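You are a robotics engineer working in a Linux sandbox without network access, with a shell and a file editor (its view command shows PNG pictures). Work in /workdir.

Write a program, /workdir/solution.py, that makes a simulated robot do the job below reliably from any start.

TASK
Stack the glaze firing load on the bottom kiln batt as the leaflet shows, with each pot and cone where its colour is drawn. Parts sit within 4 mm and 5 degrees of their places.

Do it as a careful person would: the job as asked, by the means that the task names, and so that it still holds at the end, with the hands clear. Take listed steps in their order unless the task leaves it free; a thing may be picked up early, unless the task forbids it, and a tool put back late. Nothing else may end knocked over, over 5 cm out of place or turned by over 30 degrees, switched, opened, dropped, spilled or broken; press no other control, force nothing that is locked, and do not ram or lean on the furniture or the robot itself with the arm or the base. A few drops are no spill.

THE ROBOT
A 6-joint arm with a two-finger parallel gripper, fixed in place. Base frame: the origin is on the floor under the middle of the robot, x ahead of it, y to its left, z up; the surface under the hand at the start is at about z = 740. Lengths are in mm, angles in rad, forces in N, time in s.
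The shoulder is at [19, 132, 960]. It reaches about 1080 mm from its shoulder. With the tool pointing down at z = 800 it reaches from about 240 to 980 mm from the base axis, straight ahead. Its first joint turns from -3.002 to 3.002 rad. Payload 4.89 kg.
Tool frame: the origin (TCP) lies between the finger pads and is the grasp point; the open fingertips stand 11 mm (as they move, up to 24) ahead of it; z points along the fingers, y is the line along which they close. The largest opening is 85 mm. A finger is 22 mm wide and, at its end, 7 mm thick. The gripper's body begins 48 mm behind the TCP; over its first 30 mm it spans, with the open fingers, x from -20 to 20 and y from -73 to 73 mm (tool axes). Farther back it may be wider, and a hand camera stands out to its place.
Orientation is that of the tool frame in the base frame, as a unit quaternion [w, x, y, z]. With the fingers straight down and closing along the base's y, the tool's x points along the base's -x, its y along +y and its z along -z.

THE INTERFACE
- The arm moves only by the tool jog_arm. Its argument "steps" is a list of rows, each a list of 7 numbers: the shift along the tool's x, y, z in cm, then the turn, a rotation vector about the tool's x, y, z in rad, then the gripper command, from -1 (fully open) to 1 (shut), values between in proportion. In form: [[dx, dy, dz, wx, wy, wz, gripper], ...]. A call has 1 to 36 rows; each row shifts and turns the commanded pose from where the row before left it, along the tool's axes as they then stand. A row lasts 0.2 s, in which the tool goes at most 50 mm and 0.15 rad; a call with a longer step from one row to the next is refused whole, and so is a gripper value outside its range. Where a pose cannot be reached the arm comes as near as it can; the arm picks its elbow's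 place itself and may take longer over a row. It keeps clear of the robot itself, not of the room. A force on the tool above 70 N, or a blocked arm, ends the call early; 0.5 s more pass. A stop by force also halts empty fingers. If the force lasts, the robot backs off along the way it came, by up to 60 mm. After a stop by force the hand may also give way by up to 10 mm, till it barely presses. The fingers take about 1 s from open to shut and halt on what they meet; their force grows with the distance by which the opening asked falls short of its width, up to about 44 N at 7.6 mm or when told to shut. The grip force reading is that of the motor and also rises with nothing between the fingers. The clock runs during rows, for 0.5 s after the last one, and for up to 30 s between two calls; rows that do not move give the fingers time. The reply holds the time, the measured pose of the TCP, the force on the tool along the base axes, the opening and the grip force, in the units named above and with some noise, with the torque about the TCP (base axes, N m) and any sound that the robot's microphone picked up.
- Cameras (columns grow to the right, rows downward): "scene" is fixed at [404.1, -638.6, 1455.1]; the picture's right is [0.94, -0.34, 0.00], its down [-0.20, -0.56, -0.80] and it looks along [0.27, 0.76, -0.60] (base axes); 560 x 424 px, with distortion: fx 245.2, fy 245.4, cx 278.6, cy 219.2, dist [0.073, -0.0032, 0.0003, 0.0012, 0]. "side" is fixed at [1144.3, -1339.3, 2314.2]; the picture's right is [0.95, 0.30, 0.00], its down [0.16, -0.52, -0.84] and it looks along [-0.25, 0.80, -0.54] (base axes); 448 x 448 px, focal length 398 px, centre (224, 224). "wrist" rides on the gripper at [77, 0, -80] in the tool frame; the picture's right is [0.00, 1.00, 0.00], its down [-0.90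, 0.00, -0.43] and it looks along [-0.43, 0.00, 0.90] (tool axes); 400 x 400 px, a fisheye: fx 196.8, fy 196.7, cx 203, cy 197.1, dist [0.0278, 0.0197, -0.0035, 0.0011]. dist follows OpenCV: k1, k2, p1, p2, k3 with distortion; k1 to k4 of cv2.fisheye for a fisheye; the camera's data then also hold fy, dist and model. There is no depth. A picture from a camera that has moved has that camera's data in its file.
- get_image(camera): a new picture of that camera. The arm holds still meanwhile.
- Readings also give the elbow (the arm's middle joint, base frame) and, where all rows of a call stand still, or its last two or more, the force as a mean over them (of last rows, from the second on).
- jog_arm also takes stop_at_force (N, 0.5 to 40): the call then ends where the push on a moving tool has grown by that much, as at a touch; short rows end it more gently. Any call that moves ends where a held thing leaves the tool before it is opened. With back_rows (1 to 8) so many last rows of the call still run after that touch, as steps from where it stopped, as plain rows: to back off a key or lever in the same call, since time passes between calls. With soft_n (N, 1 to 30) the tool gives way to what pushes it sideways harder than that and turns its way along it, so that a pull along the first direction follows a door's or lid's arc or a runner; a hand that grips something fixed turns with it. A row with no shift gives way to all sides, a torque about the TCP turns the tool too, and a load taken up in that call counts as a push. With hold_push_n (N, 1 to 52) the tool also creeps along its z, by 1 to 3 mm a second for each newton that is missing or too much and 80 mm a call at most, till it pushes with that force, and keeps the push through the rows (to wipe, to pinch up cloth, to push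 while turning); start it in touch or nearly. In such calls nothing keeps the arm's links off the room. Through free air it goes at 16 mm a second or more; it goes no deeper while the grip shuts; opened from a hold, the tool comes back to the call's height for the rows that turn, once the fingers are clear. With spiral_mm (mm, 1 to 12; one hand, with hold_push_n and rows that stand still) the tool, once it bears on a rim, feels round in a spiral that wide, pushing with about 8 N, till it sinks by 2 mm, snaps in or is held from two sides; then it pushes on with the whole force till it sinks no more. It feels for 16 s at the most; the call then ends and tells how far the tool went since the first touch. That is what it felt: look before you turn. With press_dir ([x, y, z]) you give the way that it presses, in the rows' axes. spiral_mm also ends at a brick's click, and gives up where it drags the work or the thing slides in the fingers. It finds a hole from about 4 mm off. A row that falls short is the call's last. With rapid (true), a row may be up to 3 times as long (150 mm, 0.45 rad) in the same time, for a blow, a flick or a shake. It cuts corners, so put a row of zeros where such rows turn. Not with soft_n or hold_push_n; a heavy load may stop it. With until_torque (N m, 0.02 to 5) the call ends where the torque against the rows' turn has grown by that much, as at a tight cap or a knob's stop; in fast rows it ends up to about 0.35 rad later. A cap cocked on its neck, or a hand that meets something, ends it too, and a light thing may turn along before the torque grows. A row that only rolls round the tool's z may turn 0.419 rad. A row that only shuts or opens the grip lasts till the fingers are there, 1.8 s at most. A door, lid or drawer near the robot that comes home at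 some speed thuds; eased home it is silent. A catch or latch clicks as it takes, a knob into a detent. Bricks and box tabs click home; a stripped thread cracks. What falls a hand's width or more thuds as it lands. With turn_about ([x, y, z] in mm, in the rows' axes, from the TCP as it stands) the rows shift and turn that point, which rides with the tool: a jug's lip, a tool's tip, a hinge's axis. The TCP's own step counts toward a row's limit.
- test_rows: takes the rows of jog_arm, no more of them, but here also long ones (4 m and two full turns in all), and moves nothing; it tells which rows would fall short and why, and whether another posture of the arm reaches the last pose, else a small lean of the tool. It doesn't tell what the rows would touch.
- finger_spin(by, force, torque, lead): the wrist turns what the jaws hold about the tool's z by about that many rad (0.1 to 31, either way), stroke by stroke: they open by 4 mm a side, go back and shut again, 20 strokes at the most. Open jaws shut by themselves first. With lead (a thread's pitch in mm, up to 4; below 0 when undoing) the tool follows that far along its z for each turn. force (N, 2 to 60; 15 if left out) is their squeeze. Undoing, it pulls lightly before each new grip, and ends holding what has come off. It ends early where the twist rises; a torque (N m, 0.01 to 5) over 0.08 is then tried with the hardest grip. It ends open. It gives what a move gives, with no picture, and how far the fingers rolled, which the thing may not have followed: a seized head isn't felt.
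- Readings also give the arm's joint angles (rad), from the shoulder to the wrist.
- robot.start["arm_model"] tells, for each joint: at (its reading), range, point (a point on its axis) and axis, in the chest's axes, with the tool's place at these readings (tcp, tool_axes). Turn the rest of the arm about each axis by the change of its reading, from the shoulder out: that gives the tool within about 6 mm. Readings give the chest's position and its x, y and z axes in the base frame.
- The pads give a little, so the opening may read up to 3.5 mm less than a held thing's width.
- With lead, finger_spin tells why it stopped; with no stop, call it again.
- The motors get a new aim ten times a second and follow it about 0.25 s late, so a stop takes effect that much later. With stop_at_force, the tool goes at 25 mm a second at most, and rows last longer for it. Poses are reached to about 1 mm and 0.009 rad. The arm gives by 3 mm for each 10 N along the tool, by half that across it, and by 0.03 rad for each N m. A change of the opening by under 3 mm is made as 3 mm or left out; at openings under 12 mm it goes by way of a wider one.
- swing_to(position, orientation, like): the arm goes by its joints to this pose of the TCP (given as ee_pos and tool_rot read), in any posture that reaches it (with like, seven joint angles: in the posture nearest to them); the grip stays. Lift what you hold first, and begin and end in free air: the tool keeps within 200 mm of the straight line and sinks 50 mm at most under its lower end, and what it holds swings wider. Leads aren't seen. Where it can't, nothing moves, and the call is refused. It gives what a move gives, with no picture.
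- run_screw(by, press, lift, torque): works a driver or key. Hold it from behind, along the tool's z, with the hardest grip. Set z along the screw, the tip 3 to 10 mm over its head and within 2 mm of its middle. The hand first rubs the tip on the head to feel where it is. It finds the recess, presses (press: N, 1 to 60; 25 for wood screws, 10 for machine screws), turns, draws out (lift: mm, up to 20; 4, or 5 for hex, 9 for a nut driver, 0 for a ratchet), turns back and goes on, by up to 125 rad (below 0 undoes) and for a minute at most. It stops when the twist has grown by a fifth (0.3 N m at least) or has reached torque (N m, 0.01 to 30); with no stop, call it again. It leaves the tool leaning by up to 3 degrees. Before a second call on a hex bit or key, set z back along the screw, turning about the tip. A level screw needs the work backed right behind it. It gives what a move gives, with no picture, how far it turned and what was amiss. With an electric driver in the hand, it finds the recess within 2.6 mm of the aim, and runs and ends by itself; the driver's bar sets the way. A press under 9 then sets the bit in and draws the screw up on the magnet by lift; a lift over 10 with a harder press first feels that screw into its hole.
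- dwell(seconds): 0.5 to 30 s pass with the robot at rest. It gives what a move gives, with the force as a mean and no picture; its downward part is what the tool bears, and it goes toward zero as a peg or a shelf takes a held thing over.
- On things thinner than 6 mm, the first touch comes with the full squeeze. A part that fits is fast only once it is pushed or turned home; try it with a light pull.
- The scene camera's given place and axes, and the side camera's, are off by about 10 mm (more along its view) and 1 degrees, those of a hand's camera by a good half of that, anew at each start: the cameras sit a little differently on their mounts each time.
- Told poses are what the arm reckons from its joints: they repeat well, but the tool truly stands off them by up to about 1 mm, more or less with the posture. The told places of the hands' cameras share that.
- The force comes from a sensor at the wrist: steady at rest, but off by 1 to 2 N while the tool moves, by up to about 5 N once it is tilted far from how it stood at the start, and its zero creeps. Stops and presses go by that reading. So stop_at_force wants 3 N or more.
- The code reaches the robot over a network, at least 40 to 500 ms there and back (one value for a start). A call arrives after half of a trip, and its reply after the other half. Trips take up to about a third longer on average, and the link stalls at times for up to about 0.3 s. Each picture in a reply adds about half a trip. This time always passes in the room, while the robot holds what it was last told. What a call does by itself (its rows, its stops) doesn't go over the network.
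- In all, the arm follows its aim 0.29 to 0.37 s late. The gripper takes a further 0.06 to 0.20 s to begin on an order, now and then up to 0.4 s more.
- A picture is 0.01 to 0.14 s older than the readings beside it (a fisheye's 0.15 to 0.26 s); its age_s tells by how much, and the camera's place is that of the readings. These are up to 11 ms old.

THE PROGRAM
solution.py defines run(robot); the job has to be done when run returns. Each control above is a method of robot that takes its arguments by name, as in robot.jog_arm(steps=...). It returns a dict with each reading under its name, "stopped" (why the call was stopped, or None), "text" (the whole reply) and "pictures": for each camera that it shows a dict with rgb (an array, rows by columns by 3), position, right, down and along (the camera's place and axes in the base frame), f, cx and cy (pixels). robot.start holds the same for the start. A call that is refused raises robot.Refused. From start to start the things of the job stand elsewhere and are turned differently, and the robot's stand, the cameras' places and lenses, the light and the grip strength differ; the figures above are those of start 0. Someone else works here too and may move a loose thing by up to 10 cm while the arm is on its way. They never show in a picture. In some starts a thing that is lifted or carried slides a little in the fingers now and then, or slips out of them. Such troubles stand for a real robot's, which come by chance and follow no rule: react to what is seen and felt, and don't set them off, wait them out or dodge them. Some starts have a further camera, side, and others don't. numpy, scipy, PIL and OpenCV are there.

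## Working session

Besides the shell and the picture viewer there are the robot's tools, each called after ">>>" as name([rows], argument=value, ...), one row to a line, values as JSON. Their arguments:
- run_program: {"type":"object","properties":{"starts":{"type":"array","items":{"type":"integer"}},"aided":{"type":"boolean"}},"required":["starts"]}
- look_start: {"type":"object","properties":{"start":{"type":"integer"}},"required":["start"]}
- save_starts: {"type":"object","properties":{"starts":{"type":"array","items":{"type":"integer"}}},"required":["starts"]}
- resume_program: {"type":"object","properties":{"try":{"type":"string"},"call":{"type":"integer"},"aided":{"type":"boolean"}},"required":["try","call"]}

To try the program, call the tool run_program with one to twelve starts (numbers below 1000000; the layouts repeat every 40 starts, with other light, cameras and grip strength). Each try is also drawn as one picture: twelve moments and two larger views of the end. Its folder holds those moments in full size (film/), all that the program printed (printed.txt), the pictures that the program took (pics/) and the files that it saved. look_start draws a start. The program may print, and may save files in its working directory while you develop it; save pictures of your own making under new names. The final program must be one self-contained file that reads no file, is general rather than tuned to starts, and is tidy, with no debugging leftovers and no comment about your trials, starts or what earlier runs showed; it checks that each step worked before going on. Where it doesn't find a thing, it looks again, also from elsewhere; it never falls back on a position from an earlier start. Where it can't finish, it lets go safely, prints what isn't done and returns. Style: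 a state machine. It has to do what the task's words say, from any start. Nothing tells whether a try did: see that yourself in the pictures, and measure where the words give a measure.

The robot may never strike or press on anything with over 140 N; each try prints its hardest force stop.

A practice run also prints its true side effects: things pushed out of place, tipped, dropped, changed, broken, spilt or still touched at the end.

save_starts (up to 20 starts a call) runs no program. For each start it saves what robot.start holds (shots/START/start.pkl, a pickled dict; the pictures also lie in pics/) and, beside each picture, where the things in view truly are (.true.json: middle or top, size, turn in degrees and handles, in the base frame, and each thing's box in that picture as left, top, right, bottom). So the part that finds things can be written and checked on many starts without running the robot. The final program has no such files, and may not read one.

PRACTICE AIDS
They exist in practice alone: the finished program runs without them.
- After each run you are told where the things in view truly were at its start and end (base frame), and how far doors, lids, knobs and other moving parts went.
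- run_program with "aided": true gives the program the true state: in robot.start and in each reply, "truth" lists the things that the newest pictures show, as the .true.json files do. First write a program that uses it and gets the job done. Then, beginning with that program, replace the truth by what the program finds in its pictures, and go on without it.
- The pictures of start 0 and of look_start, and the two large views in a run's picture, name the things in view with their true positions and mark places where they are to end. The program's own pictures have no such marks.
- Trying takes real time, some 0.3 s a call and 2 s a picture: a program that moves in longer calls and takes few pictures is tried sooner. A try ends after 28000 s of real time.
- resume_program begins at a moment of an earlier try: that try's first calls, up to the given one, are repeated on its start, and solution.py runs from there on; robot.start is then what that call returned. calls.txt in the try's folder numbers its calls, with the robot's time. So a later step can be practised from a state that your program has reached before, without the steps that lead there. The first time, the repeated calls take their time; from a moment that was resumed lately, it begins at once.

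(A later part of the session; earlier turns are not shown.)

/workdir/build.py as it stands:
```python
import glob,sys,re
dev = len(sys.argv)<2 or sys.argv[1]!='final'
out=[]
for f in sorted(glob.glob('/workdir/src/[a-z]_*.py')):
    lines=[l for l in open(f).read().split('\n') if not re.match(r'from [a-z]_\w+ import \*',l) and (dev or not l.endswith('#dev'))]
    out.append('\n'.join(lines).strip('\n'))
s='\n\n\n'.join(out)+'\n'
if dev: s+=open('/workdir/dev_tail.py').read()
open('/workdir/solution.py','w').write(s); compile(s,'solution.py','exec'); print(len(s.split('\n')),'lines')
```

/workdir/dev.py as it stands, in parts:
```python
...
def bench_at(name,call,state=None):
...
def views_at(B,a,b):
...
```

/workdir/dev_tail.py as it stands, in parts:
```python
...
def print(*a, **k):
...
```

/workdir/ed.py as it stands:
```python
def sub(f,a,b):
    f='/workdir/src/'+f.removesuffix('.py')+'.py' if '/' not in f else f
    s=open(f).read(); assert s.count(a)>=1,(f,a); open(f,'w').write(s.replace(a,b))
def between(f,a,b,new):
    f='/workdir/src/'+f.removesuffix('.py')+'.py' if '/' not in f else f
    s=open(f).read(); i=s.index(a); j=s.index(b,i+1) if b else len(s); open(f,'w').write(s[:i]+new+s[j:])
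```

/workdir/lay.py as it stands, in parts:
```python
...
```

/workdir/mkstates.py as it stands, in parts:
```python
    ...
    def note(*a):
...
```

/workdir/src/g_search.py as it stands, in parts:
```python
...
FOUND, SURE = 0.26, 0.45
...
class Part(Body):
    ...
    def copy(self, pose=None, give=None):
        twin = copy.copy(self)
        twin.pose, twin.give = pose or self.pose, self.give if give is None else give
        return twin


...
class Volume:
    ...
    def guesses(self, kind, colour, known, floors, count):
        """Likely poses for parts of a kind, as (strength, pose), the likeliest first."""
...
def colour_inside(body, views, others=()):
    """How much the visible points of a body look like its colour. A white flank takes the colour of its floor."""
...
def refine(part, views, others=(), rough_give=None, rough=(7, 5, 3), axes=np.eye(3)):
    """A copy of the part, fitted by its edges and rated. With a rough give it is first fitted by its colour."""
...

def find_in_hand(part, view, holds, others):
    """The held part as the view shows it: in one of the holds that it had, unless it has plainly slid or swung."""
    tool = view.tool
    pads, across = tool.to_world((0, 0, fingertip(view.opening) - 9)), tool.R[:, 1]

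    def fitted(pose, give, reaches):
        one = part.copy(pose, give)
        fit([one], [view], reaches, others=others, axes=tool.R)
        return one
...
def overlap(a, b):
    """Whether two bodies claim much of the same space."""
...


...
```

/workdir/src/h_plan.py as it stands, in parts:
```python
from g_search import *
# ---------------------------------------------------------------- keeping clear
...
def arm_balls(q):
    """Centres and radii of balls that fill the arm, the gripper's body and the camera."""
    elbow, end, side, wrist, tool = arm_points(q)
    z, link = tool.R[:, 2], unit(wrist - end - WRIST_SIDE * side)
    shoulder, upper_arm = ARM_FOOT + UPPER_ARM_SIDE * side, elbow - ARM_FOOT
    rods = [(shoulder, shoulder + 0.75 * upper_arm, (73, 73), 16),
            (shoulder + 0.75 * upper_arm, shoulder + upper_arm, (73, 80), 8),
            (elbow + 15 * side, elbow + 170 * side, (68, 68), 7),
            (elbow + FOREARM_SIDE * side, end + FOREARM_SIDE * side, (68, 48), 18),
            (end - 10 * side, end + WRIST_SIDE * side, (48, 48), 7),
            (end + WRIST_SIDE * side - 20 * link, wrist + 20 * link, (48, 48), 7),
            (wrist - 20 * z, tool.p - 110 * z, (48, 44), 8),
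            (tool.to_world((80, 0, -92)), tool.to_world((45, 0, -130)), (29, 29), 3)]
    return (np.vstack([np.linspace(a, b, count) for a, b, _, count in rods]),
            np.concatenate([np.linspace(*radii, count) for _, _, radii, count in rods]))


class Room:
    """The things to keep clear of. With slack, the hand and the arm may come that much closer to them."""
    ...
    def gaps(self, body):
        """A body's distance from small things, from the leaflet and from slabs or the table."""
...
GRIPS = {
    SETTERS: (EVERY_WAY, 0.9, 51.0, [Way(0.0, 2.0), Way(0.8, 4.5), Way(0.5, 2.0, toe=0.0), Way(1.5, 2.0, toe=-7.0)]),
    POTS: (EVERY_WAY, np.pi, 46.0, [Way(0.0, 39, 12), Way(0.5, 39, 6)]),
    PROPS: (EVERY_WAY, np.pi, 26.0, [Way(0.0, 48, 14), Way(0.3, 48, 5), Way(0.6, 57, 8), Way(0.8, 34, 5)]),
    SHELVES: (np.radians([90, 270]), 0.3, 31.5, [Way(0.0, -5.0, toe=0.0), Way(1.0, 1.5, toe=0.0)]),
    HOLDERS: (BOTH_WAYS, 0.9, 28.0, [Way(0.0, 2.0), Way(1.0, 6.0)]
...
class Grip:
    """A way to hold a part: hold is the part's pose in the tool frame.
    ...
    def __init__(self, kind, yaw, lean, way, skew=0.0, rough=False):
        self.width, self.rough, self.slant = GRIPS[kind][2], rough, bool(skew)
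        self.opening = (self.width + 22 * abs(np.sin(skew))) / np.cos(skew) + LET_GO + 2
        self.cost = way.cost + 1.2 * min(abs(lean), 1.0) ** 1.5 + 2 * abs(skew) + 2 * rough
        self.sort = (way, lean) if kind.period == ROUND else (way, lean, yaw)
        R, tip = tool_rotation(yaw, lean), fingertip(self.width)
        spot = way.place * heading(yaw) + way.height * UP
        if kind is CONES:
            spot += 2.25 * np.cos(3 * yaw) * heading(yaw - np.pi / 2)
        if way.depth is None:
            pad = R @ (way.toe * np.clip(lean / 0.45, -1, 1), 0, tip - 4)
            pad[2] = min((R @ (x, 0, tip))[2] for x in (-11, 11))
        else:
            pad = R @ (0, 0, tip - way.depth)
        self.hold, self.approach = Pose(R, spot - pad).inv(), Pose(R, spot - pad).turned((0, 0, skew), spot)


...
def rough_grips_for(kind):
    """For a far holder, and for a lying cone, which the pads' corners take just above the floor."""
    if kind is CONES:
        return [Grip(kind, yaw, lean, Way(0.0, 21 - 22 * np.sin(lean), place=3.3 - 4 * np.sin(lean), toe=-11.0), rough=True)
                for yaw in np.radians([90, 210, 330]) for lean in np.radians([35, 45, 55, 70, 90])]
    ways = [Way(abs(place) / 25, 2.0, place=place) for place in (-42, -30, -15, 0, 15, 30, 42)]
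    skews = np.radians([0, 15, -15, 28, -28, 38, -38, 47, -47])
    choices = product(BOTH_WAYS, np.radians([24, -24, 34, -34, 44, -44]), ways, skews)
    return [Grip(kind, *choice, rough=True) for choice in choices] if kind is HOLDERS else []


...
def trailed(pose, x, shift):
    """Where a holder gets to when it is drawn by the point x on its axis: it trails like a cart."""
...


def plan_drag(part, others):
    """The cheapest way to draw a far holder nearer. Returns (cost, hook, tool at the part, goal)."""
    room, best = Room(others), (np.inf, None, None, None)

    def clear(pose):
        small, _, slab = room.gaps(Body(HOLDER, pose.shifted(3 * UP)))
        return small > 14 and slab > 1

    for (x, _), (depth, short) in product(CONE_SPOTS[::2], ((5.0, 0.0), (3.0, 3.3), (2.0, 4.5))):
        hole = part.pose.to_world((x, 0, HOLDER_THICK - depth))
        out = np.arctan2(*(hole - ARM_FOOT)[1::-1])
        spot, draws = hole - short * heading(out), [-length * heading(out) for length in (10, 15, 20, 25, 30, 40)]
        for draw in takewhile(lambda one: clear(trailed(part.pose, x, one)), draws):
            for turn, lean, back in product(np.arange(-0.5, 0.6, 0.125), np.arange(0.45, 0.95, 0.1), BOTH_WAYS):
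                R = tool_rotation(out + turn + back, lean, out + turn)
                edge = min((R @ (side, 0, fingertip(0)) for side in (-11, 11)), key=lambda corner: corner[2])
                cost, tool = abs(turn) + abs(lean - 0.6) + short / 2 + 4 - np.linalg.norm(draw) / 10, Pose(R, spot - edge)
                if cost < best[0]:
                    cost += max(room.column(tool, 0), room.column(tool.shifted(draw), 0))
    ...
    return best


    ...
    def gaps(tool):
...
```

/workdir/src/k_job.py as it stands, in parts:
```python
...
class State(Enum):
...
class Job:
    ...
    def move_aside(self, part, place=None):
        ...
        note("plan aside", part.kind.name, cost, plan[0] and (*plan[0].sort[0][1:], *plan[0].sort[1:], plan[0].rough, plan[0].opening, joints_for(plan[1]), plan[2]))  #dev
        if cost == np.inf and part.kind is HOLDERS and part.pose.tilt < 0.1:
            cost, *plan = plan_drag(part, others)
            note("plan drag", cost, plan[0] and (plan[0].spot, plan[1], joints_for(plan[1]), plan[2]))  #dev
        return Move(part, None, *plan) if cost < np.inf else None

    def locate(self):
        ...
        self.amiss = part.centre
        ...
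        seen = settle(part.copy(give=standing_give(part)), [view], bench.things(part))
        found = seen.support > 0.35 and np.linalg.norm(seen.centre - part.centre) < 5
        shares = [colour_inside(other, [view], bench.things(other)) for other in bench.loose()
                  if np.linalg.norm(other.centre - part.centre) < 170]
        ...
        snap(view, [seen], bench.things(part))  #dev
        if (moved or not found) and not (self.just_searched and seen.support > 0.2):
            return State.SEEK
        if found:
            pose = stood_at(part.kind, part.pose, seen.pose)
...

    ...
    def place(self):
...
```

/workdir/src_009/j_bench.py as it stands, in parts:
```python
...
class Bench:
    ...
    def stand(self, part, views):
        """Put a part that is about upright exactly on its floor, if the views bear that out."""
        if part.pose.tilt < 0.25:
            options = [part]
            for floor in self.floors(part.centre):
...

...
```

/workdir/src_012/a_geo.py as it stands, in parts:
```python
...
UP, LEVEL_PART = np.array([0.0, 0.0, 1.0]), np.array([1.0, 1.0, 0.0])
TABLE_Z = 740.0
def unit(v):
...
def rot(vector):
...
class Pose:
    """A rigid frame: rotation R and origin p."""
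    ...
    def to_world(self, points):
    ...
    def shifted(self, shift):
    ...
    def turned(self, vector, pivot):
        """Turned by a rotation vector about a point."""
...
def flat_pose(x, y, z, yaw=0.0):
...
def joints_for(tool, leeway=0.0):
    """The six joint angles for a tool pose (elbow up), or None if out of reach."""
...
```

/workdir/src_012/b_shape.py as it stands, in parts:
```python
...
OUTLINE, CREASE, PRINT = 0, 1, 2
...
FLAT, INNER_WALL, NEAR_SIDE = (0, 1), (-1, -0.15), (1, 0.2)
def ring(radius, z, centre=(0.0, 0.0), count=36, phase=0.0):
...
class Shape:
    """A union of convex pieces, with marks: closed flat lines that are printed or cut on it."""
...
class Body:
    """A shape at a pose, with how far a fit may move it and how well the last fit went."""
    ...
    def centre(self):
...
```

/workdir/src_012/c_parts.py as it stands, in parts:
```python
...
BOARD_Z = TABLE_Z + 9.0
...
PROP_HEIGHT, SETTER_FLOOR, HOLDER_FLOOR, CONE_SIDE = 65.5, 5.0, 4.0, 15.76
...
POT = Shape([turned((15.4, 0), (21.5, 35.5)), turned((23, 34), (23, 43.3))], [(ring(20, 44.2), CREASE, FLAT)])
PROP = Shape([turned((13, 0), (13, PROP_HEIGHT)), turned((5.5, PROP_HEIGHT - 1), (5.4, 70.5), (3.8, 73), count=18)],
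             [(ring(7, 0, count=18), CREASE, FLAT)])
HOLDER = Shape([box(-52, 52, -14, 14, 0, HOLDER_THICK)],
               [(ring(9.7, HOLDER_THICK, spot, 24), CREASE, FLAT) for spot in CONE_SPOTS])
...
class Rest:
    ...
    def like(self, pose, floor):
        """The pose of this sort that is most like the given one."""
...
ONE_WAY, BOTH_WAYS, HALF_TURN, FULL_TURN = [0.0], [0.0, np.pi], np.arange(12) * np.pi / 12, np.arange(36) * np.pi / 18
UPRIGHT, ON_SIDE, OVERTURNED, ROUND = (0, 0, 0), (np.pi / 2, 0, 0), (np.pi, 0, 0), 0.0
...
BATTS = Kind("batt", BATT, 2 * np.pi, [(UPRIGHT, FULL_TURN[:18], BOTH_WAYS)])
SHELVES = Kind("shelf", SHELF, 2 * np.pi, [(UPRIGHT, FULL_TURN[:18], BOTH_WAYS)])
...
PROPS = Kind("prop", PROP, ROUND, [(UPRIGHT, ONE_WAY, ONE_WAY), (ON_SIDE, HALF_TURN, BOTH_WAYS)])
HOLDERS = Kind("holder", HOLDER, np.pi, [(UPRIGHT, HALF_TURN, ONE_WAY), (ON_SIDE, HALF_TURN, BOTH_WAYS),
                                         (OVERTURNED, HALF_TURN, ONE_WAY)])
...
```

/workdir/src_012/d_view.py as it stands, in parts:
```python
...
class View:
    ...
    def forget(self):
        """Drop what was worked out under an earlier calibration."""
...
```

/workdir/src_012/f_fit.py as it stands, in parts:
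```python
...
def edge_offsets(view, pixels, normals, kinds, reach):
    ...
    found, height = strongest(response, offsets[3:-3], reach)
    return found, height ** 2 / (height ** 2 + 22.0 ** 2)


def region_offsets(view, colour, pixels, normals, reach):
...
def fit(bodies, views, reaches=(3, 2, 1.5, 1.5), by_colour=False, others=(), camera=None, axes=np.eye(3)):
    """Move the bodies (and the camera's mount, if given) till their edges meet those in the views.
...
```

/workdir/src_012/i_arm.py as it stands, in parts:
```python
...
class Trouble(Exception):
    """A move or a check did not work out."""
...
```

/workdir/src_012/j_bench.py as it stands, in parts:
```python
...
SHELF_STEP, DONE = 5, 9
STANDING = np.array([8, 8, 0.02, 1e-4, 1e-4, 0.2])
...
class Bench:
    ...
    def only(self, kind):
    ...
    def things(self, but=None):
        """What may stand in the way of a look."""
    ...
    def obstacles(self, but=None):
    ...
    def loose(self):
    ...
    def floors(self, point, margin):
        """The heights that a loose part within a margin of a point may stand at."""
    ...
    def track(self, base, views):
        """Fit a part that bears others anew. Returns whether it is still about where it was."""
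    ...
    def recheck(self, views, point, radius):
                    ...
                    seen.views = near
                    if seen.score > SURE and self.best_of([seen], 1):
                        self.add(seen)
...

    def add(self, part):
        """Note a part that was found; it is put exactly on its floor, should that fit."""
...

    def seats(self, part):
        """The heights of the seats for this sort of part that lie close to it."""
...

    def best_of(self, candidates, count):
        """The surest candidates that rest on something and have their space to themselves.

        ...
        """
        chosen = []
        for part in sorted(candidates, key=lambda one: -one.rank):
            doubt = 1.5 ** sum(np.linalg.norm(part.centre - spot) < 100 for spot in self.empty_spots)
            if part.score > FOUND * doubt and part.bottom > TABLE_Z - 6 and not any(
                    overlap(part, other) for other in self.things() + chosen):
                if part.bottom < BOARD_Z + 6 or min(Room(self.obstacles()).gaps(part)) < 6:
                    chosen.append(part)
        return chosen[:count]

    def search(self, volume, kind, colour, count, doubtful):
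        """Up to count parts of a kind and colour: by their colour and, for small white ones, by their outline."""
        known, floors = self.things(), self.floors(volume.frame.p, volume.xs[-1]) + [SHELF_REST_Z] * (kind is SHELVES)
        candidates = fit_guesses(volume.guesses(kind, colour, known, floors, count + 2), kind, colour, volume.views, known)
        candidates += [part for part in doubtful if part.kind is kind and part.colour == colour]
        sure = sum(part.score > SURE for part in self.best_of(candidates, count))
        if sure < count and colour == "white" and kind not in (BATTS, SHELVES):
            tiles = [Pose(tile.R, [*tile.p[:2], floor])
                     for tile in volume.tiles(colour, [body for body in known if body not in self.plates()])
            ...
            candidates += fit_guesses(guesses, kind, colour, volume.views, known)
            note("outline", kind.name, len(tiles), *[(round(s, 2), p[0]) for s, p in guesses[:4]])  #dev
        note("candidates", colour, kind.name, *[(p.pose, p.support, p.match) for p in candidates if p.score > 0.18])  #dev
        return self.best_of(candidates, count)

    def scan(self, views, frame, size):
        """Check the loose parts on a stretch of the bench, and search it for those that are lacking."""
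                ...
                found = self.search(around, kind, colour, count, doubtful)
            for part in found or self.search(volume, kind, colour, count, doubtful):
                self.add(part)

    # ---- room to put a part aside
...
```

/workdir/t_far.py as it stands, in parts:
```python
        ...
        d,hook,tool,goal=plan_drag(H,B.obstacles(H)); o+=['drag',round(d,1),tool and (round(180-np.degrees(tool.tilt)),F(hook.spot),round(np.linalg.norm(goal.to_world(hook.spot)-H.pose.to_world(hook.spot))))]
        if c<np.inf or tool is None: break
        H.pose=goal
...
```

```bash
cd /workdir && cp -r src src_013 && python - <<'E'
from ed import *
sub('c_parts','''PROP = Shape([turned((13, 0), (13, PROP_HEIGHT)), turned((5.5, PROP_HEIGHT - 1), (5.4, 70.5), (3.8, 73), count=18)],
             [(ring(7, 0, count=18), CREASE, FLAT)])
''','''STEM = Shape([turned((13, 0), (13, PROP_HEIGHT))])
SPIGOT = Shape([turned((5.5, PROP_HEIGHT - 1), (5.4, 70.5), (3.8, 73), count=18)])
PROP = Shape(STEM.pieces + SPIGOT.pieces, [(ring(7, 0, count=18), CREASE, FLAT)])
''')
sub('g_search','''def find_in_hand(''','''def right_way_round(part, views, others):
    """The part's pose; a lying prop's is turned end for end if its white spigot shows at the other end."""

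    def spigot_shows(pose):
        spigot, stem = (Body(shape, pose, colour="white") for shape in (SPIGOT, STEM))
        return np.subtract(colour_inside(spigot, views, [stem, *others]), 0.6).sum()

    if part.kind is not PROPS or part.pose.tilt < 0.7:
        return part.pose
    return max(part.pose, part.pose @ Pose(rot(OVERTURNED), PROP_HEIGHT * UP), key=spigot_shows)


def find_in_hand(''')
between('j_bench','''                    if seen.score > SURE and self.best_of([seen], 1):''','''    def seats(''','''                    sure = self.best_of([seen], 1) if seen.score > SURE else []
                    self.parts += sure
                    doubtful += [] if sure else [seen]
        return doubtful

    def grounded(self, part):
        """A found part, slid along the line of sight onto its floor should that fit. None if it rests on nothing."""
        part.pose = right_way_round(part, part.views, self.things())
        resting = part.bottom < BOARD_Z + 6 or min(Room(self.obstacles()).gaps(part)) < 6
        options = [part] if resting and part.bottom > TABLE_Z - 6 else []
        sight = sum(unit(view.place.p - part.centre) for view in part.views)
        for rest, floor in product(part.kind.rests, self.floors(part.centre, 15) + self.seats(part)):
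            pose = rest.like(part.pose, floor)
            rise = pose.to_world(part.shape.middle)[2] - part.centre[2]
            if abs(pose.tilt - part.pose.tilt) < 0.25 and abs(rise) < 9:
                start = part.copy(pose.shifted(rise / sight[2] * sight * LEVEL_PART), STANDING)
                options.append(refine(start, part.views, self.things()))
        return max(options, key=lambda one: one.score * (0.85 if one is part else 1), default=None)

''')
between('j_bench','''        chosen = []
        for part in sorted(candidates''','''    def search(''','''        chosen = []
        for part in sorted(candidates, key=lambda one: -one.rank):
            needed = FOUND * 1.5 ** sum(np.linalg.norm(part.centre - spot) < 100 for spot in self.empty_spots)
            if len(chosen) < count and part.score > needed and part.seen > 50 and not any(
                    overlap(part, other) for other in self.things() + chosen):
                part = self.grounded(part)
                if part and part.score > 0.85 * needed:
                    chosen.append(part)
                    note("found", part.colour, part.kind.name, part.pose, part.score, part.seen, part.give is STANDING)  #dev
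        return chosen

''')
between('j_bench','''        sure = sum(part.score > SURE for part in self.best_of''','''            tiles = [Pose''','''        found = self.best_of(candidates, count)
        if sum(part.score > 0.9 * SURE for part in found) < count and colour == "white" and kind not in (BATTS, SHELVES):
''')
sub('j_bench','''            note("outline", kind.name, len(tiles), *[(round(s, 2), p[0]) for s, p in guesses[:4]])  #dev
''','''            note("outline", kind.name, len(tiles), *[(round(s, 2), p[0]) for s, p in guesses[:4]])  #dev
            found = self.best_of(candidates, count)
''')
sub('j_bench','''        return self.best_of(candidates, count)

    def scan''','''        return found

    def scan''')
sub('j_bench','''            for part in found or self.search(volume, kind, colour, count, doubtful):
                self.add(part)
''','''            self.parts += found or self.search(volume, kind, colour, count, doubtful)
''')
sub('k_job','''        found = seen.support > 0.35 and np.linalg.norm(seen.centre - part.centre) < 5
''','''        there = seen.support > 0.2 and seen.match > 0.2
        found = there and seen.support > 0.35 and np.linalg.norm(seen.centre - part.centre) < 5
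''')
sub('k_job','''        if (moved or not found) and not (self.just_searched and seen.support > 0.2):
            return State.SEEK
''','''        if not there:
            bench.empty_spots += [part.centre] * self.just_searched
        if (moved or not found) and not (self.just_searched and there):
            return State.SEEK
        if right_way_round(seen, [view], bench.things(part)) is not seen.pose:
            part.pose, self.amiss = right_way_round(seen, [view], bench.things(part)), None
            raise Trouble("the prop lies the other way round")
''')
sub('k_job','part.pose.tilt < 0.1:\n            cost, *plan = plan_drag','part.pose.tilt < 0.25:\n            cost, *plan = plan_drag')
sub('h_plan','''    skews = np.radians([0, 15, -15, 28, -28, 38, -38, 47, -47])
    choices = product(BOTH_WAYS, np.radians([24, -24, 34, -34, 44, -44]), ways, skews)
    return [Grip(kind, *choice, rough=True) for choice in choices] if kind is HOLDERS else []
''','''    skews = np.radians([0, 15, -15, 28, -28, 38, -38])
    choices = product(BOTH_WAYS, np.radians([24, -24, 34, -34, 44, -44]), ways, skews)
    return [Grip(kind, yaw, lean, way, skew, rough=True) for yaw, lean, way, skew in choices
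            if kind is HOLDERS and abs(way.place) + 26 * abs(np.sin(skew)) < 50]
''')
sub('h_plan','(68, 48), 18)','(71, 49), 18)')
sub('h_plan','(68, 68), 7)','(71, 71), 7)')
E
grep -n "views" src/j_bench.py | head -40; grep -n "plan aside\|plan drag\|holder" runs/013_start138/notes.txt | cut -c1-230 | head -30
```

```text
178:    # ---- bringing the record up to date with new views
180:    def track(self, base, views):
182:        seen = settle(base.copy(give=STANDING if base.kind is HOLDERS else STEADY), views, self.things(base))
188:    def review(self, views):
191:        if not self.track(self.only(BATTS), views):
197:                seen = settle(part.copy(give=STANDING), views, self.things(part))
208:    def recheck(self, views, point, radius):
212:            near = nearest_views(views, part.centre, 4, self.things())
218:                    seen.views = near
226:        part.pose = right_way_round(part, part.views, self.things())
229:        sight = sum(unit(view.place.p - part.centre) for view in part.views)
235:                options.append(refine(start, part.views, self.things()))
264:        candidates = fit_guesses(volume.guesses(kind, colour, known, floors, count + 2), kind, colour, volume.views, known)
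271:            guesses = outline_guesses(volume.views, tiles, kind, known, count + 4)
272:            candidates += fit_guesses(guesses, kind, colour, volume.views, known)
278:    def scan(self, views, frame, size):
280:        doubtful = self.recheck(views, frame.p, max(size) / 2)
282:        volume = Volume(views, frame, size, 4, heights)
286:                around = Volume(views, flat_pose(*cones[0].centre[:2], 0), (280, 280), 4, heights)
22: 46  252 candidates terracotta holder (<438.0 947.5 749.2 y-163.7 t0.9> 0.73 0.92) (<438.3 947.3 765.2 y-163.7 t178.0> 0.71 0.93) (<438.4 942.6 755.7 y-164.1 t104.4> 0.37 0.81) (<471.8 957.7 749.2 y-163.6 t1.4> 0.46 0.58) (<460
23: 46  252 found terracotta holder <438.1 947.4 749.0 y-163.6 t0.0> 0.66 True
240:225 1383 plan step 7: terracotta holder at [0.0, -48.0] on the shelf <438.1 947.4 749.0 y-163.6 t0.0> inf None
241:225 1394 plan aside holder 9.47 (2.00 None -42 7.00 0.59 3.14 True 78.65 [1.09 1.27 0.74 2.60 1.56 -0.02] <710.4 345.1 749.0 y58.3 t0.0>)
246:230 PRINT pick: the fingers shut to 22 mm on the holder
249:239 1463 recheck terracotta holder <441.7 961.2 747.6 y-164.9 t8.2> 0.76 643
250:239 1463 found terracotta holder <441.7 961.2 747.6 y-164.9 t8.2> 0.76 False
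258:239 1463 plan step 7: terracotta holder at [0.0, -48.0] on the shelf <441.7 961.2 747.6 y-164.9 t8.2> inf None
259:239 1470 plan aside holder inf None
260:239 PRINT choose: there is no grip for step 7: terracotta holder at [0.0, -48.0] on the shelf
263:245 1506 recheck terracotta holder <441.7 961.0 747.6 y-164.9 t8.3> 0.76 603
264:245 1506 found terracotta holder <441.7 961.0 747.6 y-164.9 t8.3> 0.76 False
273:245 1509 plan step 7: terracotta holder at [0.0, -48.0] on the shelf <441.7 961.0 747.6 y-164.9 t8.3> inf None
274:245 1523 plan aside holder inf None
275:245 PRINT choose: there is no grip for step 7: terracotta holder at [0.0, -48.0] on the shelf
278:251 1552 recheck terracotta holder <441.8 961.1 747.6 y-164.8 t8.2> 0.74 629
279:251 1552 found terracotta holder <441.8 961.1 747.6 y-164.8 t8.2> 0.74 False
288:251 1554 plan step 7: terracotta holder at [0.0, -48.0] on the shelf <441.8 961.1 747.6 y-164.8 t8.2> inf None
289:251 1560 plan aside holder inf None
290:251 PRINT choose: there is no grip for step 7: terracotta holder at [0.0, -48.0] on the shelf
293:257 1590 recheck terracotta holder <441.8 960.8 748.1 y-164.9 t8.2> 0.74 643
294:257 1590 found terracotta holder <441.8 960.8 748.1 y-164.9 t8.2> 0.74 False
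303:257 1591 plan step 7: terracotta holder at [0.0, -48.0] on the shelf <441.8 960.8 748.1 y-164.9 t8.2> inf None
304:257 1597 plan aside holder inf None
305:257 PRINT choose: there is no grip for step 7: terracotta holder at [0.0, -48.0] on the shelf
308:263 1628 recheck terracotta holder <441.6 961.0 747.6 y-164.9 t8.2> 0.76 633
309:263 1628 found terracotta holder <441.6 961.0 747.6 y-164.9 t8.2> 0.76 False
319:263 PRINT Not done: step 7: terracotta holder at [0.0, -48.0] on the shelf
320:263 PRINT Not done: step 8: red cone at [-36.0, 0.0] on the holder
321:263 PRINT Not done: step 8: white cone at [0.0, 0.0] on the holder
```

```bash
cd /workdir && export OMP_NUM_THREADS=1 OPENBLAS_NUM_THREADS=1 && python - <<'E'
from ed import *
sub('g_search','twin.pose, twin.give = pose or self.pose, self.give if give is None else give','twin.pose, twin.give, twin.views = pose or self.pose, self.give if give is None else give, []')
sub('j_bench','options = [part] if resting','options = [part.copy()] if resting')
sub('j_bench','(0.85 if one is part else 1)','(1 if one.give is STANDING else 0.85)')
sub('h_plan','''    room, best = Room(others), (np.inf, None, None, None)

    def clear''','''    room, best = Room(others), (np.inf, None, None, None)
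    flat = flat_pose(*part.pose.p[:2], part.pose.to_world(HOLDER.corners[:4])[:, 2].max(), part.pose.yaw)

    def clear''')
sub('h_plan','trailed(part.pose, x,','trailed(flat, x,')
E
(python t_far.py 18 21 26 36 9 15 11 25 2 35 3 8 > v/far1.txt 2>&1 &  python t_far.py 0 1 4 5 6 7 10 12 14 16 17 19 20 22 23 24 27 28 29 30 31 33 34 37 38 39 > v/far2.txt 2>&1; wait); cat v/far1.txt v/far2.txt
```

```text
18 True direct inf aside inf None drag 3.3 (37, [-36.0, -0.0, 11.0], 30) direct inf aside 6.4 (-42, 24, 49) drag 3.5 (32, [-36.0, -0.0, 11.0], 20) 18 s
21 True direct inf aside inf None drag 3.5 (43, [36.8, -3.2, 13.0], 40) direct 5.1 19 s
26 True direct inf aside inf None drag 1.0 (37, [-36.0, -0.0, 11.0], 40) direct 4.7 9 s
36 True direct inf aside inf None drag 0.9 (32, [36.0, 0.0, 11.0], 40) direct inf aside 5.0 (0, 34, 49) drag 0.5 (26, [36.0, -0.0, 11.0], 40) 21 s
9 True direct inf aside 7.4 (30, -34, 67) drag 0.7 (32, [36.0, -0.0, 11.0], 40) 13 s
15 True direct inf aside 6.5 (15, -34, 67) drag 0.5 (32, [-36.0, -0.0, 11.0], 40) 10 s
11 True direct inf aside inf None drag 0.4 (32, [36.0, -0.0, 11.0], 40) direct 2.1 9 s
25 False direct inf aside 7.0 (30, -34, 67) drag 0.6 (32, [36.0, 0.0, 11.0], 40) 15 s
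2 True direct inf aside 6.1 (0, -34, 57) drag 0.2 (32, [-36.0, -0.0, 11.0], 40) 9 s
35 False direct inf aside 5.4 (0, -34, 67) drag 0.6 (26, [36.0, 0.0, 11.0], 40) 11 s
3 True direct inf aside 5.3 (0, 34, 67) drag 0.4 (32, [36.0, 0.0, 11.0], 40) 10 s
8 True direct inf aside inf None drag 4.1 (37, [39.3, 0.4, 13.0], 40) direct 4.0 17 s
0 True direct 1.1 1 s
1 True direct 1.6 0 s
4 True direct 1.1 0 s
5 True direct 4.3 0 s
6 True direct 1.0 0 s
7 False direct 0.8 0 s
10 False direct 4.2 0 s
12 False direct 2.9 1 s
14 False direct 1.3 0 s
16 False direct 2.9 0 s
17 False direct 1.3 0 s
19 False direct 4.7 0 s
20 False direct 1.0 1 s
22 True direct 1.8 1 s
23 False direct 3.5 0 s
24 False direct inf aside 4.9 (0, -24, 57) drag 0.4 (32, [-36.0, 0.0, 11.0], 40) 8 s
27 True direct 0.9 0 s
28 False direct 2.5 1 s
29 True direct 3.9 0 s
30 False direct 1.1 0 s
31 False direct 0.8 0 s
33 False direct 1.4 0 s
34 False direct 1.4 0 s
37 False direct 3.3 0 s
38 True direct inf aside 6.6 (30, -24, 49) drag 2.5 (26, [36.0, 0.0, 11.0], 25) 10 s
39 False direct 1.0 0 s
```

```bash
cd /workdir && export OMP_NUM_THREADS=1 OPENBLAS_NUM_THREADS=1 && python - <<'E'
from ed import *
between('k_job','''        if cost == np.inf and part.kind is HOLDERS''','''            note("plan drag"''','''        if part.kind is HOLDERS and part.pose.tilt < 0.25 and (cost == np.inf or plan[0].slant):
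            drag = plan_drag(part, others)
            cost, *plan = drag if drag[0] < np.inf else (cost, *plan)
''')
sub('k_job','note("plan drag", cost, plan[0] and (plan[0].spot, plan[1], joints_for(plan[1]), plan[2]))','note("plan drag", drag[0], drag[1] and (drag[1].spot, drag[2], joints_for(drag[2]), drag[3]))')
sub('/workdir/t_far.py','if c<np.inf or tool is None: break','if (c<np.inf and g[2]==42) or tool is None: break')
E
(python t_far.py 18 21 26 36 9 15 11 > v/far1.txt 2>&1 &  python t_far.py 25 2 35 3 8 24 38 > v/far2.txt 2>&1; wait); cat v/far1.txt v/far2.txt
```

```text
18 True direct inf aside inf None drag 3.3 (37, [-36.0, -0.0, 11.0], 30) direct inf aside 6.4 (-42, 24, 49) drag 3.5 (32, [-36.0, -0.0, 11.0], 20) direct 3.3 19 s
21 True direct inf aside inf None drag 3.5 (43, [36.8, -3.2, 13.0], 40) direct 5.1 22 s
26 True direct inf aside inf None drag 1.0 (37, [-36.0, -0.0, 11.0], 40) direct 4.7 10 s
36 True direct inf aside inf None drag 0.9 (32, [36.0, 0.0, 11.0], 40) direct inf aside 5.0 (0, 34, 49) drag 0.5 (26, [36.0, -0.0, 11.0], 40) direct 1.8 23 s
9 True direct inf aside 7.4 (30, -34, 67) drag 0.7 (32, [36.0, -0.0, 11.0], 40) direct 2.6 14 s
15 True direct inf aside 6.5 (15, -34, 67) drag 0.5 (32, [-36.0, -0.0, 11.0], 40) direct 2.5 10 s
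11 True direct inf aside inf None drag 0.4 (32, [36.0, -0.0, 11.0], 40) direct 2.1 8 s
25 False direct inf aside 7.0 (30, -34, 67) drag 0.6 (32, [36.0, 0.0, 11.0], 40) direct 1.7 16 s
2 True direct inf aside 6.1 (0, -34, 57) drag 0.2 (32, [-36.0, -0.0, 11.0], 40) direct 1.3 10 s
35 False direct inf aside 5.4 (0, -34, 67) drag 0.6 (26, [36.0, 0.0, 11.0], 40) direct 3.1 12 s
3 True direct inf aside 5.3 (0, 34, 67) drag 0.4 (32, [36.0, 0.0, 11.0], 40) direct 1.2 12 s
8 True direct inf aside inf None drag 4.1 (37, [39.3, 0.4, 13.0], 40) direct 4.0 16 s
24 False direct inf aside 4.9 (0, -24, 57) drag 0.4 (32, [-36.0, 0.0, 11.0], 40) direct 4.5 8 s
38 True direct inf aside 6.6 (30, -24, 49) drag 2.5 (26, [36.0, 0.0, 11.0], 25) direct inf aside 8.1 (30, -24, 67) drag 3.0 (26, [-36.0, 0.0, 11.0], 15) direct inf aside inf None drag inf None 16 s
```

```bash
cd /workdir && export OMP_NUM_THREADS=1 OPENBLAS_NUM_THREADS=1 && python - <<'E'
from ed import *
sub('k_job','(cost == np.inf or plan[0].slant)','(cost == np.inf or plan[0].skew > 0.3)')
sub('k_job','.slant','.skew')
sub('h_plan','self.width, self.rough, self.slant = GRIPS[kind][2], rough, bool(skew)','self.width, self.rough, self.skew = GRIPS[kind][2], rough, abs(skew)')
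E
grep -n slant src/*.py; python build.py; grep -n "review\|INSPECT" runs/013_start48/notes.txt | cut -c1-200 | tail -40
```

```text
2377 lines
180:172 1095 == INSPECT
182:178 1119 review step 2: white setter at [-60.0, 32.0] on the batt <0.2 -1.3 0.0 y1.6 t0.0> 0.52 187
183:178 1119 review step 2: white setter at [0.0, -36.0] on the batt <0.5 -1.8 0.0 y-1.4 t0.0> 0.55 186
184:178 1120 review step 2: white setter at [60.0, 32.0] on the batt <0.5 -1.0 0.0 y0.1 t0.0> 0.54 146
185:178 1120 review step 3: blue pot at [-60.0, 32.0] on the batt <0.9 -1.0 0.0 y-4.4 t0.0> 0.57 272
186:178 1120 review step 3: yellow pot at [0.0, -36.0] on the batt <0.9 -0.7 0.0 y4.7 t0.0> 0.70 302
187:178 1120 review step 3: teal pot at [60.0, 32.0] on the batt <0.3 -1.2 0.0 y0.8 t0.0> 0.66 285
188:178 1120 review step 4: white prop at [0.0, 58.0] on the batt <-0.2 -0.6 0.0 y-8.1 t0.0> 0.53 333
189:178 1121 review step 4: white prop at [-88.0, -58.0] on the batt <0.2 -0.5 0.0 y-10.7 t0.0> 0.62 266
190:178 1121 review step 4: white prop at [88.0, -58.0] on the batt <-0.3 -0.7 0.0 y-9.5 t0.0> 0.61 353
326:308 1891 == INSPECT
328:314 1913 review step 5: white shelf at [0.0, 0.0] on the batt <3.9 -1.7 0.0 y-0.2 t0.0> 0.68 1094
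330:314 1913 == INSPECT
332:320 1949 review step 2: white setter at [-60.0, 32.0] on the batt <0.2 -1.3 0.0 y0.0 t0.0> 0.00 0
333:320 1949 review step 2: white setter at [0.0, -36.0] on the batt <0.5 -1.8 0.0 y-0.0 t0.0> 0.00 0
334:320 1949 review step 2: white setter at [60.0, 32.0] on the batt <0.5 -1.0 0.0 y0.0 t0.0> 0.00 0
335:320 1949 review step 3: blue pot at [-60.0, 32.0] on the batt <0.9 -1.0 0.0 y-0.0 t0.0> 0.00 0
336:320 1949 review step 3: yellow pot at [0.0, -36.0] on the batt <0.9 -0.7 0.0 y0.0 t0.0> 0.00 0
337:320 1950 review step 3: teal pot at [60.0, 32.0] on the batt <0.3 -1.2 0.0 y0.0 t0.0> 0.00 0
338:320 1950 review step 4: white prop at [0.0, 58.0] on the batt <-0.2 -0.6 0.0 y-0.0 t0.0> 0.00 0
339:320 1950 review step 4: white prop at [-88.0, -58.0] on the batt <0.3 -0.7 0.0 y0.1 t0.0> 0.55 37
340:320 1950 review step 4: white prop at [88.0, -58.0] on the batt <-0.2 -0.7 0.0 y0.2 t0.0> 0.59 17
349:320 1950 == INSPECT
351:326 1977 review step 5: white shelf at [0.0, 0.0] on the batt <-0.3 -1.0 0.1 y-0.2 t0.0> 0.68 1210
352:326 1977 review step 6: pink pot at [-66.0, 36.0] on the shelf <0.4 -2.0 0.0 y3.1 t0.0> 0.64 339
353:326 1977 review step 6: green pot at [66.0, 36.0] on the shelf <0.1 -1.1 0.0 y-1.9 t0.0> 0.66 332
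354:326 1977 review step 7: terracotta holder at [0.0, -48.0] on the shelf <-0.3 -2.5 0.0 y1.7 t0.0> 0.68 513
372:337 2046 == INSPECT
374:343 2070 review step 5: white shelf at [0.0, 0.0] on the batt <-0.2 -0.5 0.1 y-0.2 t0.0> 0.69 1160
375:343 2070 review step 6: pink pot at [-66.0, 36.0] on the shelf <0.7 -1.5 0.0 y4.1 t0.0> 0.64 330
376:343 2070 review step 6: green pot at [66.0, 36.0] on the shelf <0.2 -0.7 0.0 y-2.6 t0.0> 0.63 373
377:343 2070 review step 7: terracotta holder at [0.0, -48.0] on the shelf <0.6 -0.8 0.0 y0.1 t0.0> 0.69 541
378:343 2071 review step 8: red cone at [-36.0, 0.0] on the holder <-0.2 -0.2 -0.1 y-2.6 t0.2> 0.56 211
379:343 2071 review step 8: white cone at [0.0, 0.0] on the holder <-0.8 -0.2 -0.0 y2.8 t0.2> 0.51 211
380:343 2071 review step 8: grey cone at [36.0, 0.0] on the holder <-0.5 -0.1 0.1 y-1.7 t0.2> 0.57 174
```

```bash
cd /workdir && sed -n '318,372p' runs/013_start48/notes.txt | cut -c1-200 | grep -v "review step [234]"; cat runs/01[23]_*/notes.txt | grep "review step 5" | cut -c1-120
```

```text
303 1856 in hand True [0.16 0.01 -0.00] 0.02 0.69 43 13.70
303 1856 track holder <0.4 0.4 0.0 y0.1 t0.0> 0.66 173
305 1879 probe 0 True [0.35 -0.48 0.33] [-1.20 0.50 -0.40]
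305 1879 == RELEASE
307 1889 == CHECK
308 1891 track holder <-0.3 -1.4 0.0 y1.9 t0.0> 0.65 178
308 1891 check <1.5 2.2 -0.0 y120.3 t0.0> 0.76 79
308 1891 == CHOOSE
308 1891 == INSPECT
314 1912 track batt <-3.7 0.3 0.0 y-0.1 t0.0> 0.55 171
314 1913 review step 5: white shelf at [0.0, 0.0] on the batt <3.9 -1.7 0.0 y-0.2 t0.0> 0.68 1094
314 1913 == CHOOSE
314 1913 == INSPECT
320 1949 track batt <3.8 -0.8 -0.0 y0.0 t0.0> 0.78 258
320 1950 == CHOOSE
320 1950 == CHOOSE
320 1950 == CHOOSE
320 1950 == CHOOSE
320 1950 == CHOOSE
320 1950 == CHOOSE
320 1950 == CHOOSE
320 1950 == CHOOSE
320 1950 == INSPECT
326 1976 track batt <0.4 0.0 -0.0 y0.0 t0.0> 0.83 215
326 1977 review step 5: white shelf at [0.0, 0.0] on the batt <-0.3 -1.0 0.1 y-0.2 t0.0> 0.68 1210
326 1977 review step 6: pink pot at [-66.0, 36.0] on the shelf <0.4 -2.0 0.0 y3.1 t0.0> 0.64 339
326 1977 review step 6: green pot at [66.0, 36.0] on the shelf <0.1 -1.1 0.0 y-1.9 t0.0> 0.66 332
326 1977 review step 7: terracotta holder at [0.0, -48.0] on the shelf <-0.3 -2.5 0.0 y1.7 t0.0> 0.68 513
326 1977 == CHOOSE
326 1978 plan step 7: terracotta holder at [0.0, -48.0] on the shelf <843.6 63.9 825.5 y4.1 t0.0> 0.68 (2.00 None 0.00 7.00 0.00 0.00 [-0.09 0.83 1.14 1.97 1.57 -0.16])
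326 1978 == LOCATE
328 1992 locate [0.40 0.48 -0.00] 0.68 0.74 143 (0.74 0.91 0.97 0.96)
328 1992 track shelf <0.2 0.4 0.0 y0.0 t0.0> 0.73 374
328 1992 == PICK
331 2014 gripped <0.2 0.2 -0.0 y-0.2 t0.2> [-0.60 -0.10 -0.10] 27.90 30.30
331 2014 == NUDGE
334 2034 nudged [0.73 0.01 0.79]
334 2034 == RELEASE
336 2044 == CHECK
337 2046 track shelf <-0.0 -0.2 0.0 y-0.0 t0.0> 0.77 355
337 2046 check <0.5 -0.7 0.0 y-0.0 t0.0> 0.65 143
337 2046 == CHOOSE
337 2046 == CHOOSE
337 2046 == CHOOSE
337 2046 == CHOOSE
337 2046 == INSPECT
302 1679 review step 5: white shelf at [0.0, 0.0] on the batt <-0.1 0.6 0.0 y-0.1 t0.0> 0.63 1199
319 1761 review step 5: white shelf at [0.0, 0.0] on the batt <-0.1 0.3 0.1 y-0.1 t0.0> 0.68 1204
314 1790 review step 5: white shelf at [0.0, 0.0] on the batt <0.8 -0.2 0.1 y-0.1 t0.0> 0.63 1163
311 1704 review step 5: white shelf at [0.0, 0.0] on the batt <0.3 -0.3 0.0 y0.2 t0.0> 0.63 1122
436 2443 review step 5: white shelf at [0.0, 0.0] on the batt <0.7 -0.1 0.0 y-0.0 t0.0> 0.71 1167
453 2521 review step 5: white shelf at [0.0, 0.0] on the batt <0.6 -0.2 0.1 y0.0 t0.0> 0.73 1159
300 1643 review step 5: white shelf at [0.0, 0.0] on the batt <-0.2 0.5 0.0 y0.1 t0.0> 0.66 1167
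322 1894 review step 5: white shelf at [0.0, 0.0] on the batt <-0.2 0.5 0.0 y0.4 t0.0> 0.69 1227
314 1913 review step 5: white shelf at [0.0, 0.0] on the batt <3.9 -1.7 0.0 y-0.2 t0.0> 0.68 1094
326 1977 review step 5: white shelf at [0.0, 0.0] on the batt <-0.3 -1.0 0.1 y-0.2 t0.0> 0.68 1210
343 2070 review step 5: white shelf at [0.0, 0.0] on the batt <-0.2 -0.5 0.1 y-0.2 t0.0> 0.69 1160
325 1955 review step 5: white shelf at [0.0, 0.0] on the batt <0.1 0.7 0.0 y0.0 t0.0> 0.73 1168
315 1937 review step 5: white shelf at [0.0, 0.0] on the batt <0.7 1.3 0.0 y-0.1 t0.0> 0.65 1197
332 2028 review step 5: white shelf at [0.0, 0.0] on the batt <0.9 1.3 0.1 y-0.0 t0.0> 0.70 1199
324 2086 review step 5: white shelf at [0.0, 0.0] on the batt <0.1 -0.3 0.0 y0.0 t0.0> 0.73 1209
315 1988 review step 5: white shelf at [0.0, 0.0] on the batt <0.5 -0.4 0.0 y-0.1 t0.0> 0.68 1159
304 1743 review step 5: white shelf at [0.0, 0.0] on the batt <0.4 -0.8 0.1 y0.2 t0.0> 0.66 1169
```

```bash
cd /workdir && for f in runs/01[23]_*/notes.txt; do awk '/plan step 5/{on=1} /plan step 6/{on=0} on&&/== CHECK/{c=1} on&&c&&/track|check </{printf "%s | ", substr($0,10,70)} /== CHOOSE/{c=0} END{print ""}' $f; done; cat runs/01[23]_*/notes.txt | grep "track batt" | sed 's/[<>]//g' | awk '{d=sqrt($5*$5+$6*$6); if(d>1.5) print}' | head -30;  cat runs/01[23]_*/notes.txt | grep -c "track batt"; cat runs/01[23]_*/notes.txt | grep "track [sh]" | sed 's/[<>]//g' | awk '{d=sqrt($5*$5+$6*$6); if(d>1.5) print}' | head -30
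```

```text
track batt <-0.2 -0.6 -0.0 y0.2 t0.0> 0.69 96 | check <0.4 1.2 0.0 y-0.3 t0.0> 0.78 455 | 
track batt <0.1 0.2 -0.0 y0.0 t0.0> 0.93 46 | check <1.0 -0.4 0.0 y-0.1 t0.0> 0.60 413 | 
track batt <-0.3 0.3 -0.0 y-0.2 t0.0> 0.92 95 | check <0.5 -0.5 0.0 y0.4 t0.0> 0.70 410 | 
track batt <-0.1 -0.0 -0.0 y0.1 t0.0> 0.95 96 | check <-0.8 0.5 0.0 y0.2 t0.0> 0.64 415 | 
track batt <0.1 0.2 -0.0 y0.1 t0.0> 0.93 96 | check <0.5 -0.6 0.0 y-0.2 t0.0> 0.64 423 | 
track batt <0.0 -0.0 -0.0 y-0.0 t0.0> 0.93 96 | check <0.5 0.1 0.0 y-0.0 t0.0> 0.67 446 | 
track batt <-0.2 0.0 -0.0 y-0.0 t0.0> 0.93 96 | check <-0.2 0.3 0.0 y0.1 t0.0> 0.72 421 | 
track batt <0.1 0.2 -0.0 y0.0 t0.0> 0.93 46 | check <-0.6 0.3 0.0 y0.3 t0.0> 0.68 407 | 
track batt <-0.0 0.1 -0.0 y-0.1 t0.0> 0.96 46 | check <0.9 -0.6 0.0 y0.1 t0.0> 0.64 410 | 
track batt <-0.0 0.1 -0.0 y0.0 t0.0> 0.95 46 | check <0.0 -0.8 0.0 y-0.2 t0.0> 0.71 442 | 
track batt <-0.0 -0.2 -0.0 y0.0 t0.0> 0.94 46 | check <-0.3 0.7 0.0 y-0.0 t0.0> 0.65 439 | 
track batt <-0.9 -1.5 0.0 y-0.0 t0.0> 0.94 44 | check <1.2 1.2 0.0 y-0.3 t0.0> 0.59 355 | 

track batt <-0.1 0.1 -0.0 y0.0 t0.0> 0.94 46 | check <-0.3 -0.7 0.0 y0.0 t0.0> 0.67 405 | 
track batt <0.1 -0.3 -0.0 y-0.2 t0.0> 0.95 46 | check <1.0 -0.3 0.0 y-0.0 t0.0> 0.74 378 | 
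track batt <-0.0 0.1 -0.0 y0.1 t0.0> 0.94 46 | check <-0.3 -0.7 0.0 y0.1 t0.0> 0.71 417 | 
314 1912 track batt -3.7 0.3 0.0 y-0.1 t0.0 0.55 171
320 1949 track batt 3.8 -0.8 -0.0 y0.0 t0.0 0.78 258
192 1187 track batt -0.9 -1.5 0.0 y-0.0 t0.0 0.94 44
423
405 2299 track holder 1.5 0.5 0.0 y-0.4 t0.0 0.61 113
410 2326 track holder 1.7 0.4 0.0 y-0.5 t0.0 0.52 114
```

```bash
cd /workdir && export OMP_NUM_THREADS=1 OPENBLAS_NUM_THREADS=1 && python - <<'E'
from ed import *
between('j_bench','''        """Fit the batt and its load anew''','''                part, goal = place.part''','''        """Fit the top plate and its load anew; a part that is off its place counts as loose. Returns whether all showed."""
        plain, shelved = True, any(place.part for place in self.places if place.kind is SHELVES)
        plate = self.only(SHELVES if shelved else BATTS)
        if not self.track(plate, views):
            self.forget(plate)
            return False
        for place in self.places:
            if place.part and not (shelved and place.step <= SHELF_STEP):
''')
E
python build.py; cat > t.py <<'E'
from dev import *
os.environ['LOUD']='1'
B=bench_at('013_start62',112,'SEEK'); V=views_at(B,113,118)
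pt=[p for p in B.parts if p.colour=='yellow'][0].centre
B.scan(V,flat_pose(*pt[:2],0),(380,380))
p=[q for q in B.parts if q.kind is PROPS and q.pose.tilt>1][0]
v=views_at(B,167,167)
print(right_way_round(p,v,B.things(p)) is p.pose)
q=p.copy(p.pose@Pose(rot(OVERTURNED),PROP_HEIGHT*UP)); print(right_way_round(q,v,B.things(p)) is q.pose)
B=bench_at('013_start62',262,'SEEK'); V=views_at(B,263,268)
B.scan(V,flat_pose(673,-349,0),(380,380))
B=bench_at('013_start62',288,'SURVEY'); V=views_at(B,289,308)
B.scan(V,B.area @ flat_pose(0, -50, 0), (1400, 1000))
E
python t.py | cut -c1-200
```

```text
2378 lines
recheck yellow pot <728.6 -347.0 748.7 y-167 t1> 0.46 347
found yellow pot <728.4 -346.7 749.0 y-175 t0> 0.45 348 True
recheck pink pot <749.5 -260.0 748.9 y56 t4> 0.00 304
recheck green pot <742.7 -192.8 749.0 y32 t1> 0.44 327
recheck white prop <617.0 -404.8 746.4 y-47 t85> 0.49 120
found white prop <617.1 -404.0 753.0 y-47 t90> 0.37 118 True
found pink pot <801.6 -327.6 749.0 y6 t0> 0.45 329 True
candidates pink pot (<801.3 -327.9 748.4 y8 t1> 0.51 0.90) (<801.2 -327.9 748.5 y-0 t1> 0.51 0.90)
found green pot <742.8 -192.4 749.0 y24 t0> 0.44 328 True
candidates green pot (<742.7 -192.9 749.1 y25 t1> 0.53 0.84) (<746.2 -188.1 791.9 y12 t168> 0.28 0.66) (<742.7 -192.9 749.0 y43 t1> 0.53 0.84) (<742.7 -192.8 748.9 y20 t1> 0.53 0.84) (<742.7 -192.8 74
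True
False
recheck pink pot <801.6 -328.1 748.9 y0 t1> 0.50 338
found pink pot <801.7 -327.8 749.0 y4 t0> 0.50 336 True
recheck green pot <742.3 -193.5 749.1 y25 t2> 0.39 227
recheck white prop <673.6 -348.8 757.4 y-165 t0> 0.39 379
found green pot <742.9 -192.5 749.0 y-14 t0> 0.37 219 True
candidates green pot (<742.6 -193.7 749.0 y-16 t2> 0.55 0.72) (<742.3 -193.4 749.1 y-40 t2> 0.54 0.72) (<742.2 -193.5 749.0 y-38 t2> 0.53 0.72) (<742.3 -193.5 749.1 y25 t2> 0.54 0.72)
outline prop 7 (0.32 <671.5 -350.5 749.0 y0 t0>) (0.16 <644.5 -338.0 753.0 y0 t90>) (0.14 <632.0 -392.5 753.0 y90 t90>) (0.13 <665.1 -403.8 753.0 y165 t90>)
candidates white prop (<673.6 -348.8 757.4 y11 t0> 0.51 0.77) (<673.6 -348.8 757.4 y-165 t0> 0.51 0.78) (<673.6 -348.8 757.4 y-45 t0> 0.51 0.77)
recheck white shelf <737.7 298.5 769.5 y89 t0> 0.73 1676
found white shelf <737.8 298.4 769.0 y89 t0> 0.70 1677 True
recheck terracotta holder <927.9 210.2 749.4 y92 t3> 0.57 779
found terracotta holder <927.4 210.0 749.0 y92 t0> 0.56 779 True
recheck white cone <850.7 235.5 752.4 y-37 t1> 0.46 211
found white cone <851.5 235.7 749.0 y-36 t0> 0.41 211 True
recheck grey cone <852.6 296.2 750.2 y-31 t1> 0.46 290
found grey cone <852.4 295.9 749.0 y-31 t0> 0.44 290 True
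recheck pink pot <802.0 -327.3 748.2 y-11 t1> 0.42 471
recheck green pot <743.2 -192.1 749.2 y35 t1> 0.50 344
found green pot <743.2 -192.5 749.0 y34 t0> 0.49 342 True
recheck red cone <852.8 356.2 750.2 y-31 t1> 0.48 289
found red cone <853.8 355.9 749.0 y-30 t0> 0.45 286 True
found pink pot <802.0 -327.6 749.0 y65 t0> 0.41 470 True
candidates pink pot (<802.0 -327.4 748.2 y69 t1> 0.51 0.84) (<816.4 716.7 762.8 y98 t84> 0.39 0.79) (<802.0 -327.3 748.2 y-11 t1> 0.51 0.83)
outline prop 115 (0.30 <672.9 -349.8 749.0 y95 t0>) (0.24 <563.4 548.2 753.0 y140 t90>) (0.21 <851.7 310.3 762.0 y-175 t90>) (0.21 <638.6 -390.8 753.0 y140 t90>)
candidates white prop (<1143.5 663.5 770.8 y110 t15> 0.37 0.73) (<584.3 455.2 768.2 y-88 t103> 0.74 0.86) (<1090.6 656.9 776.4 y100 t3> 0.35 0.75) (<673.4 -349.0 757.3 y91 t1> 0.59 0.82)
```

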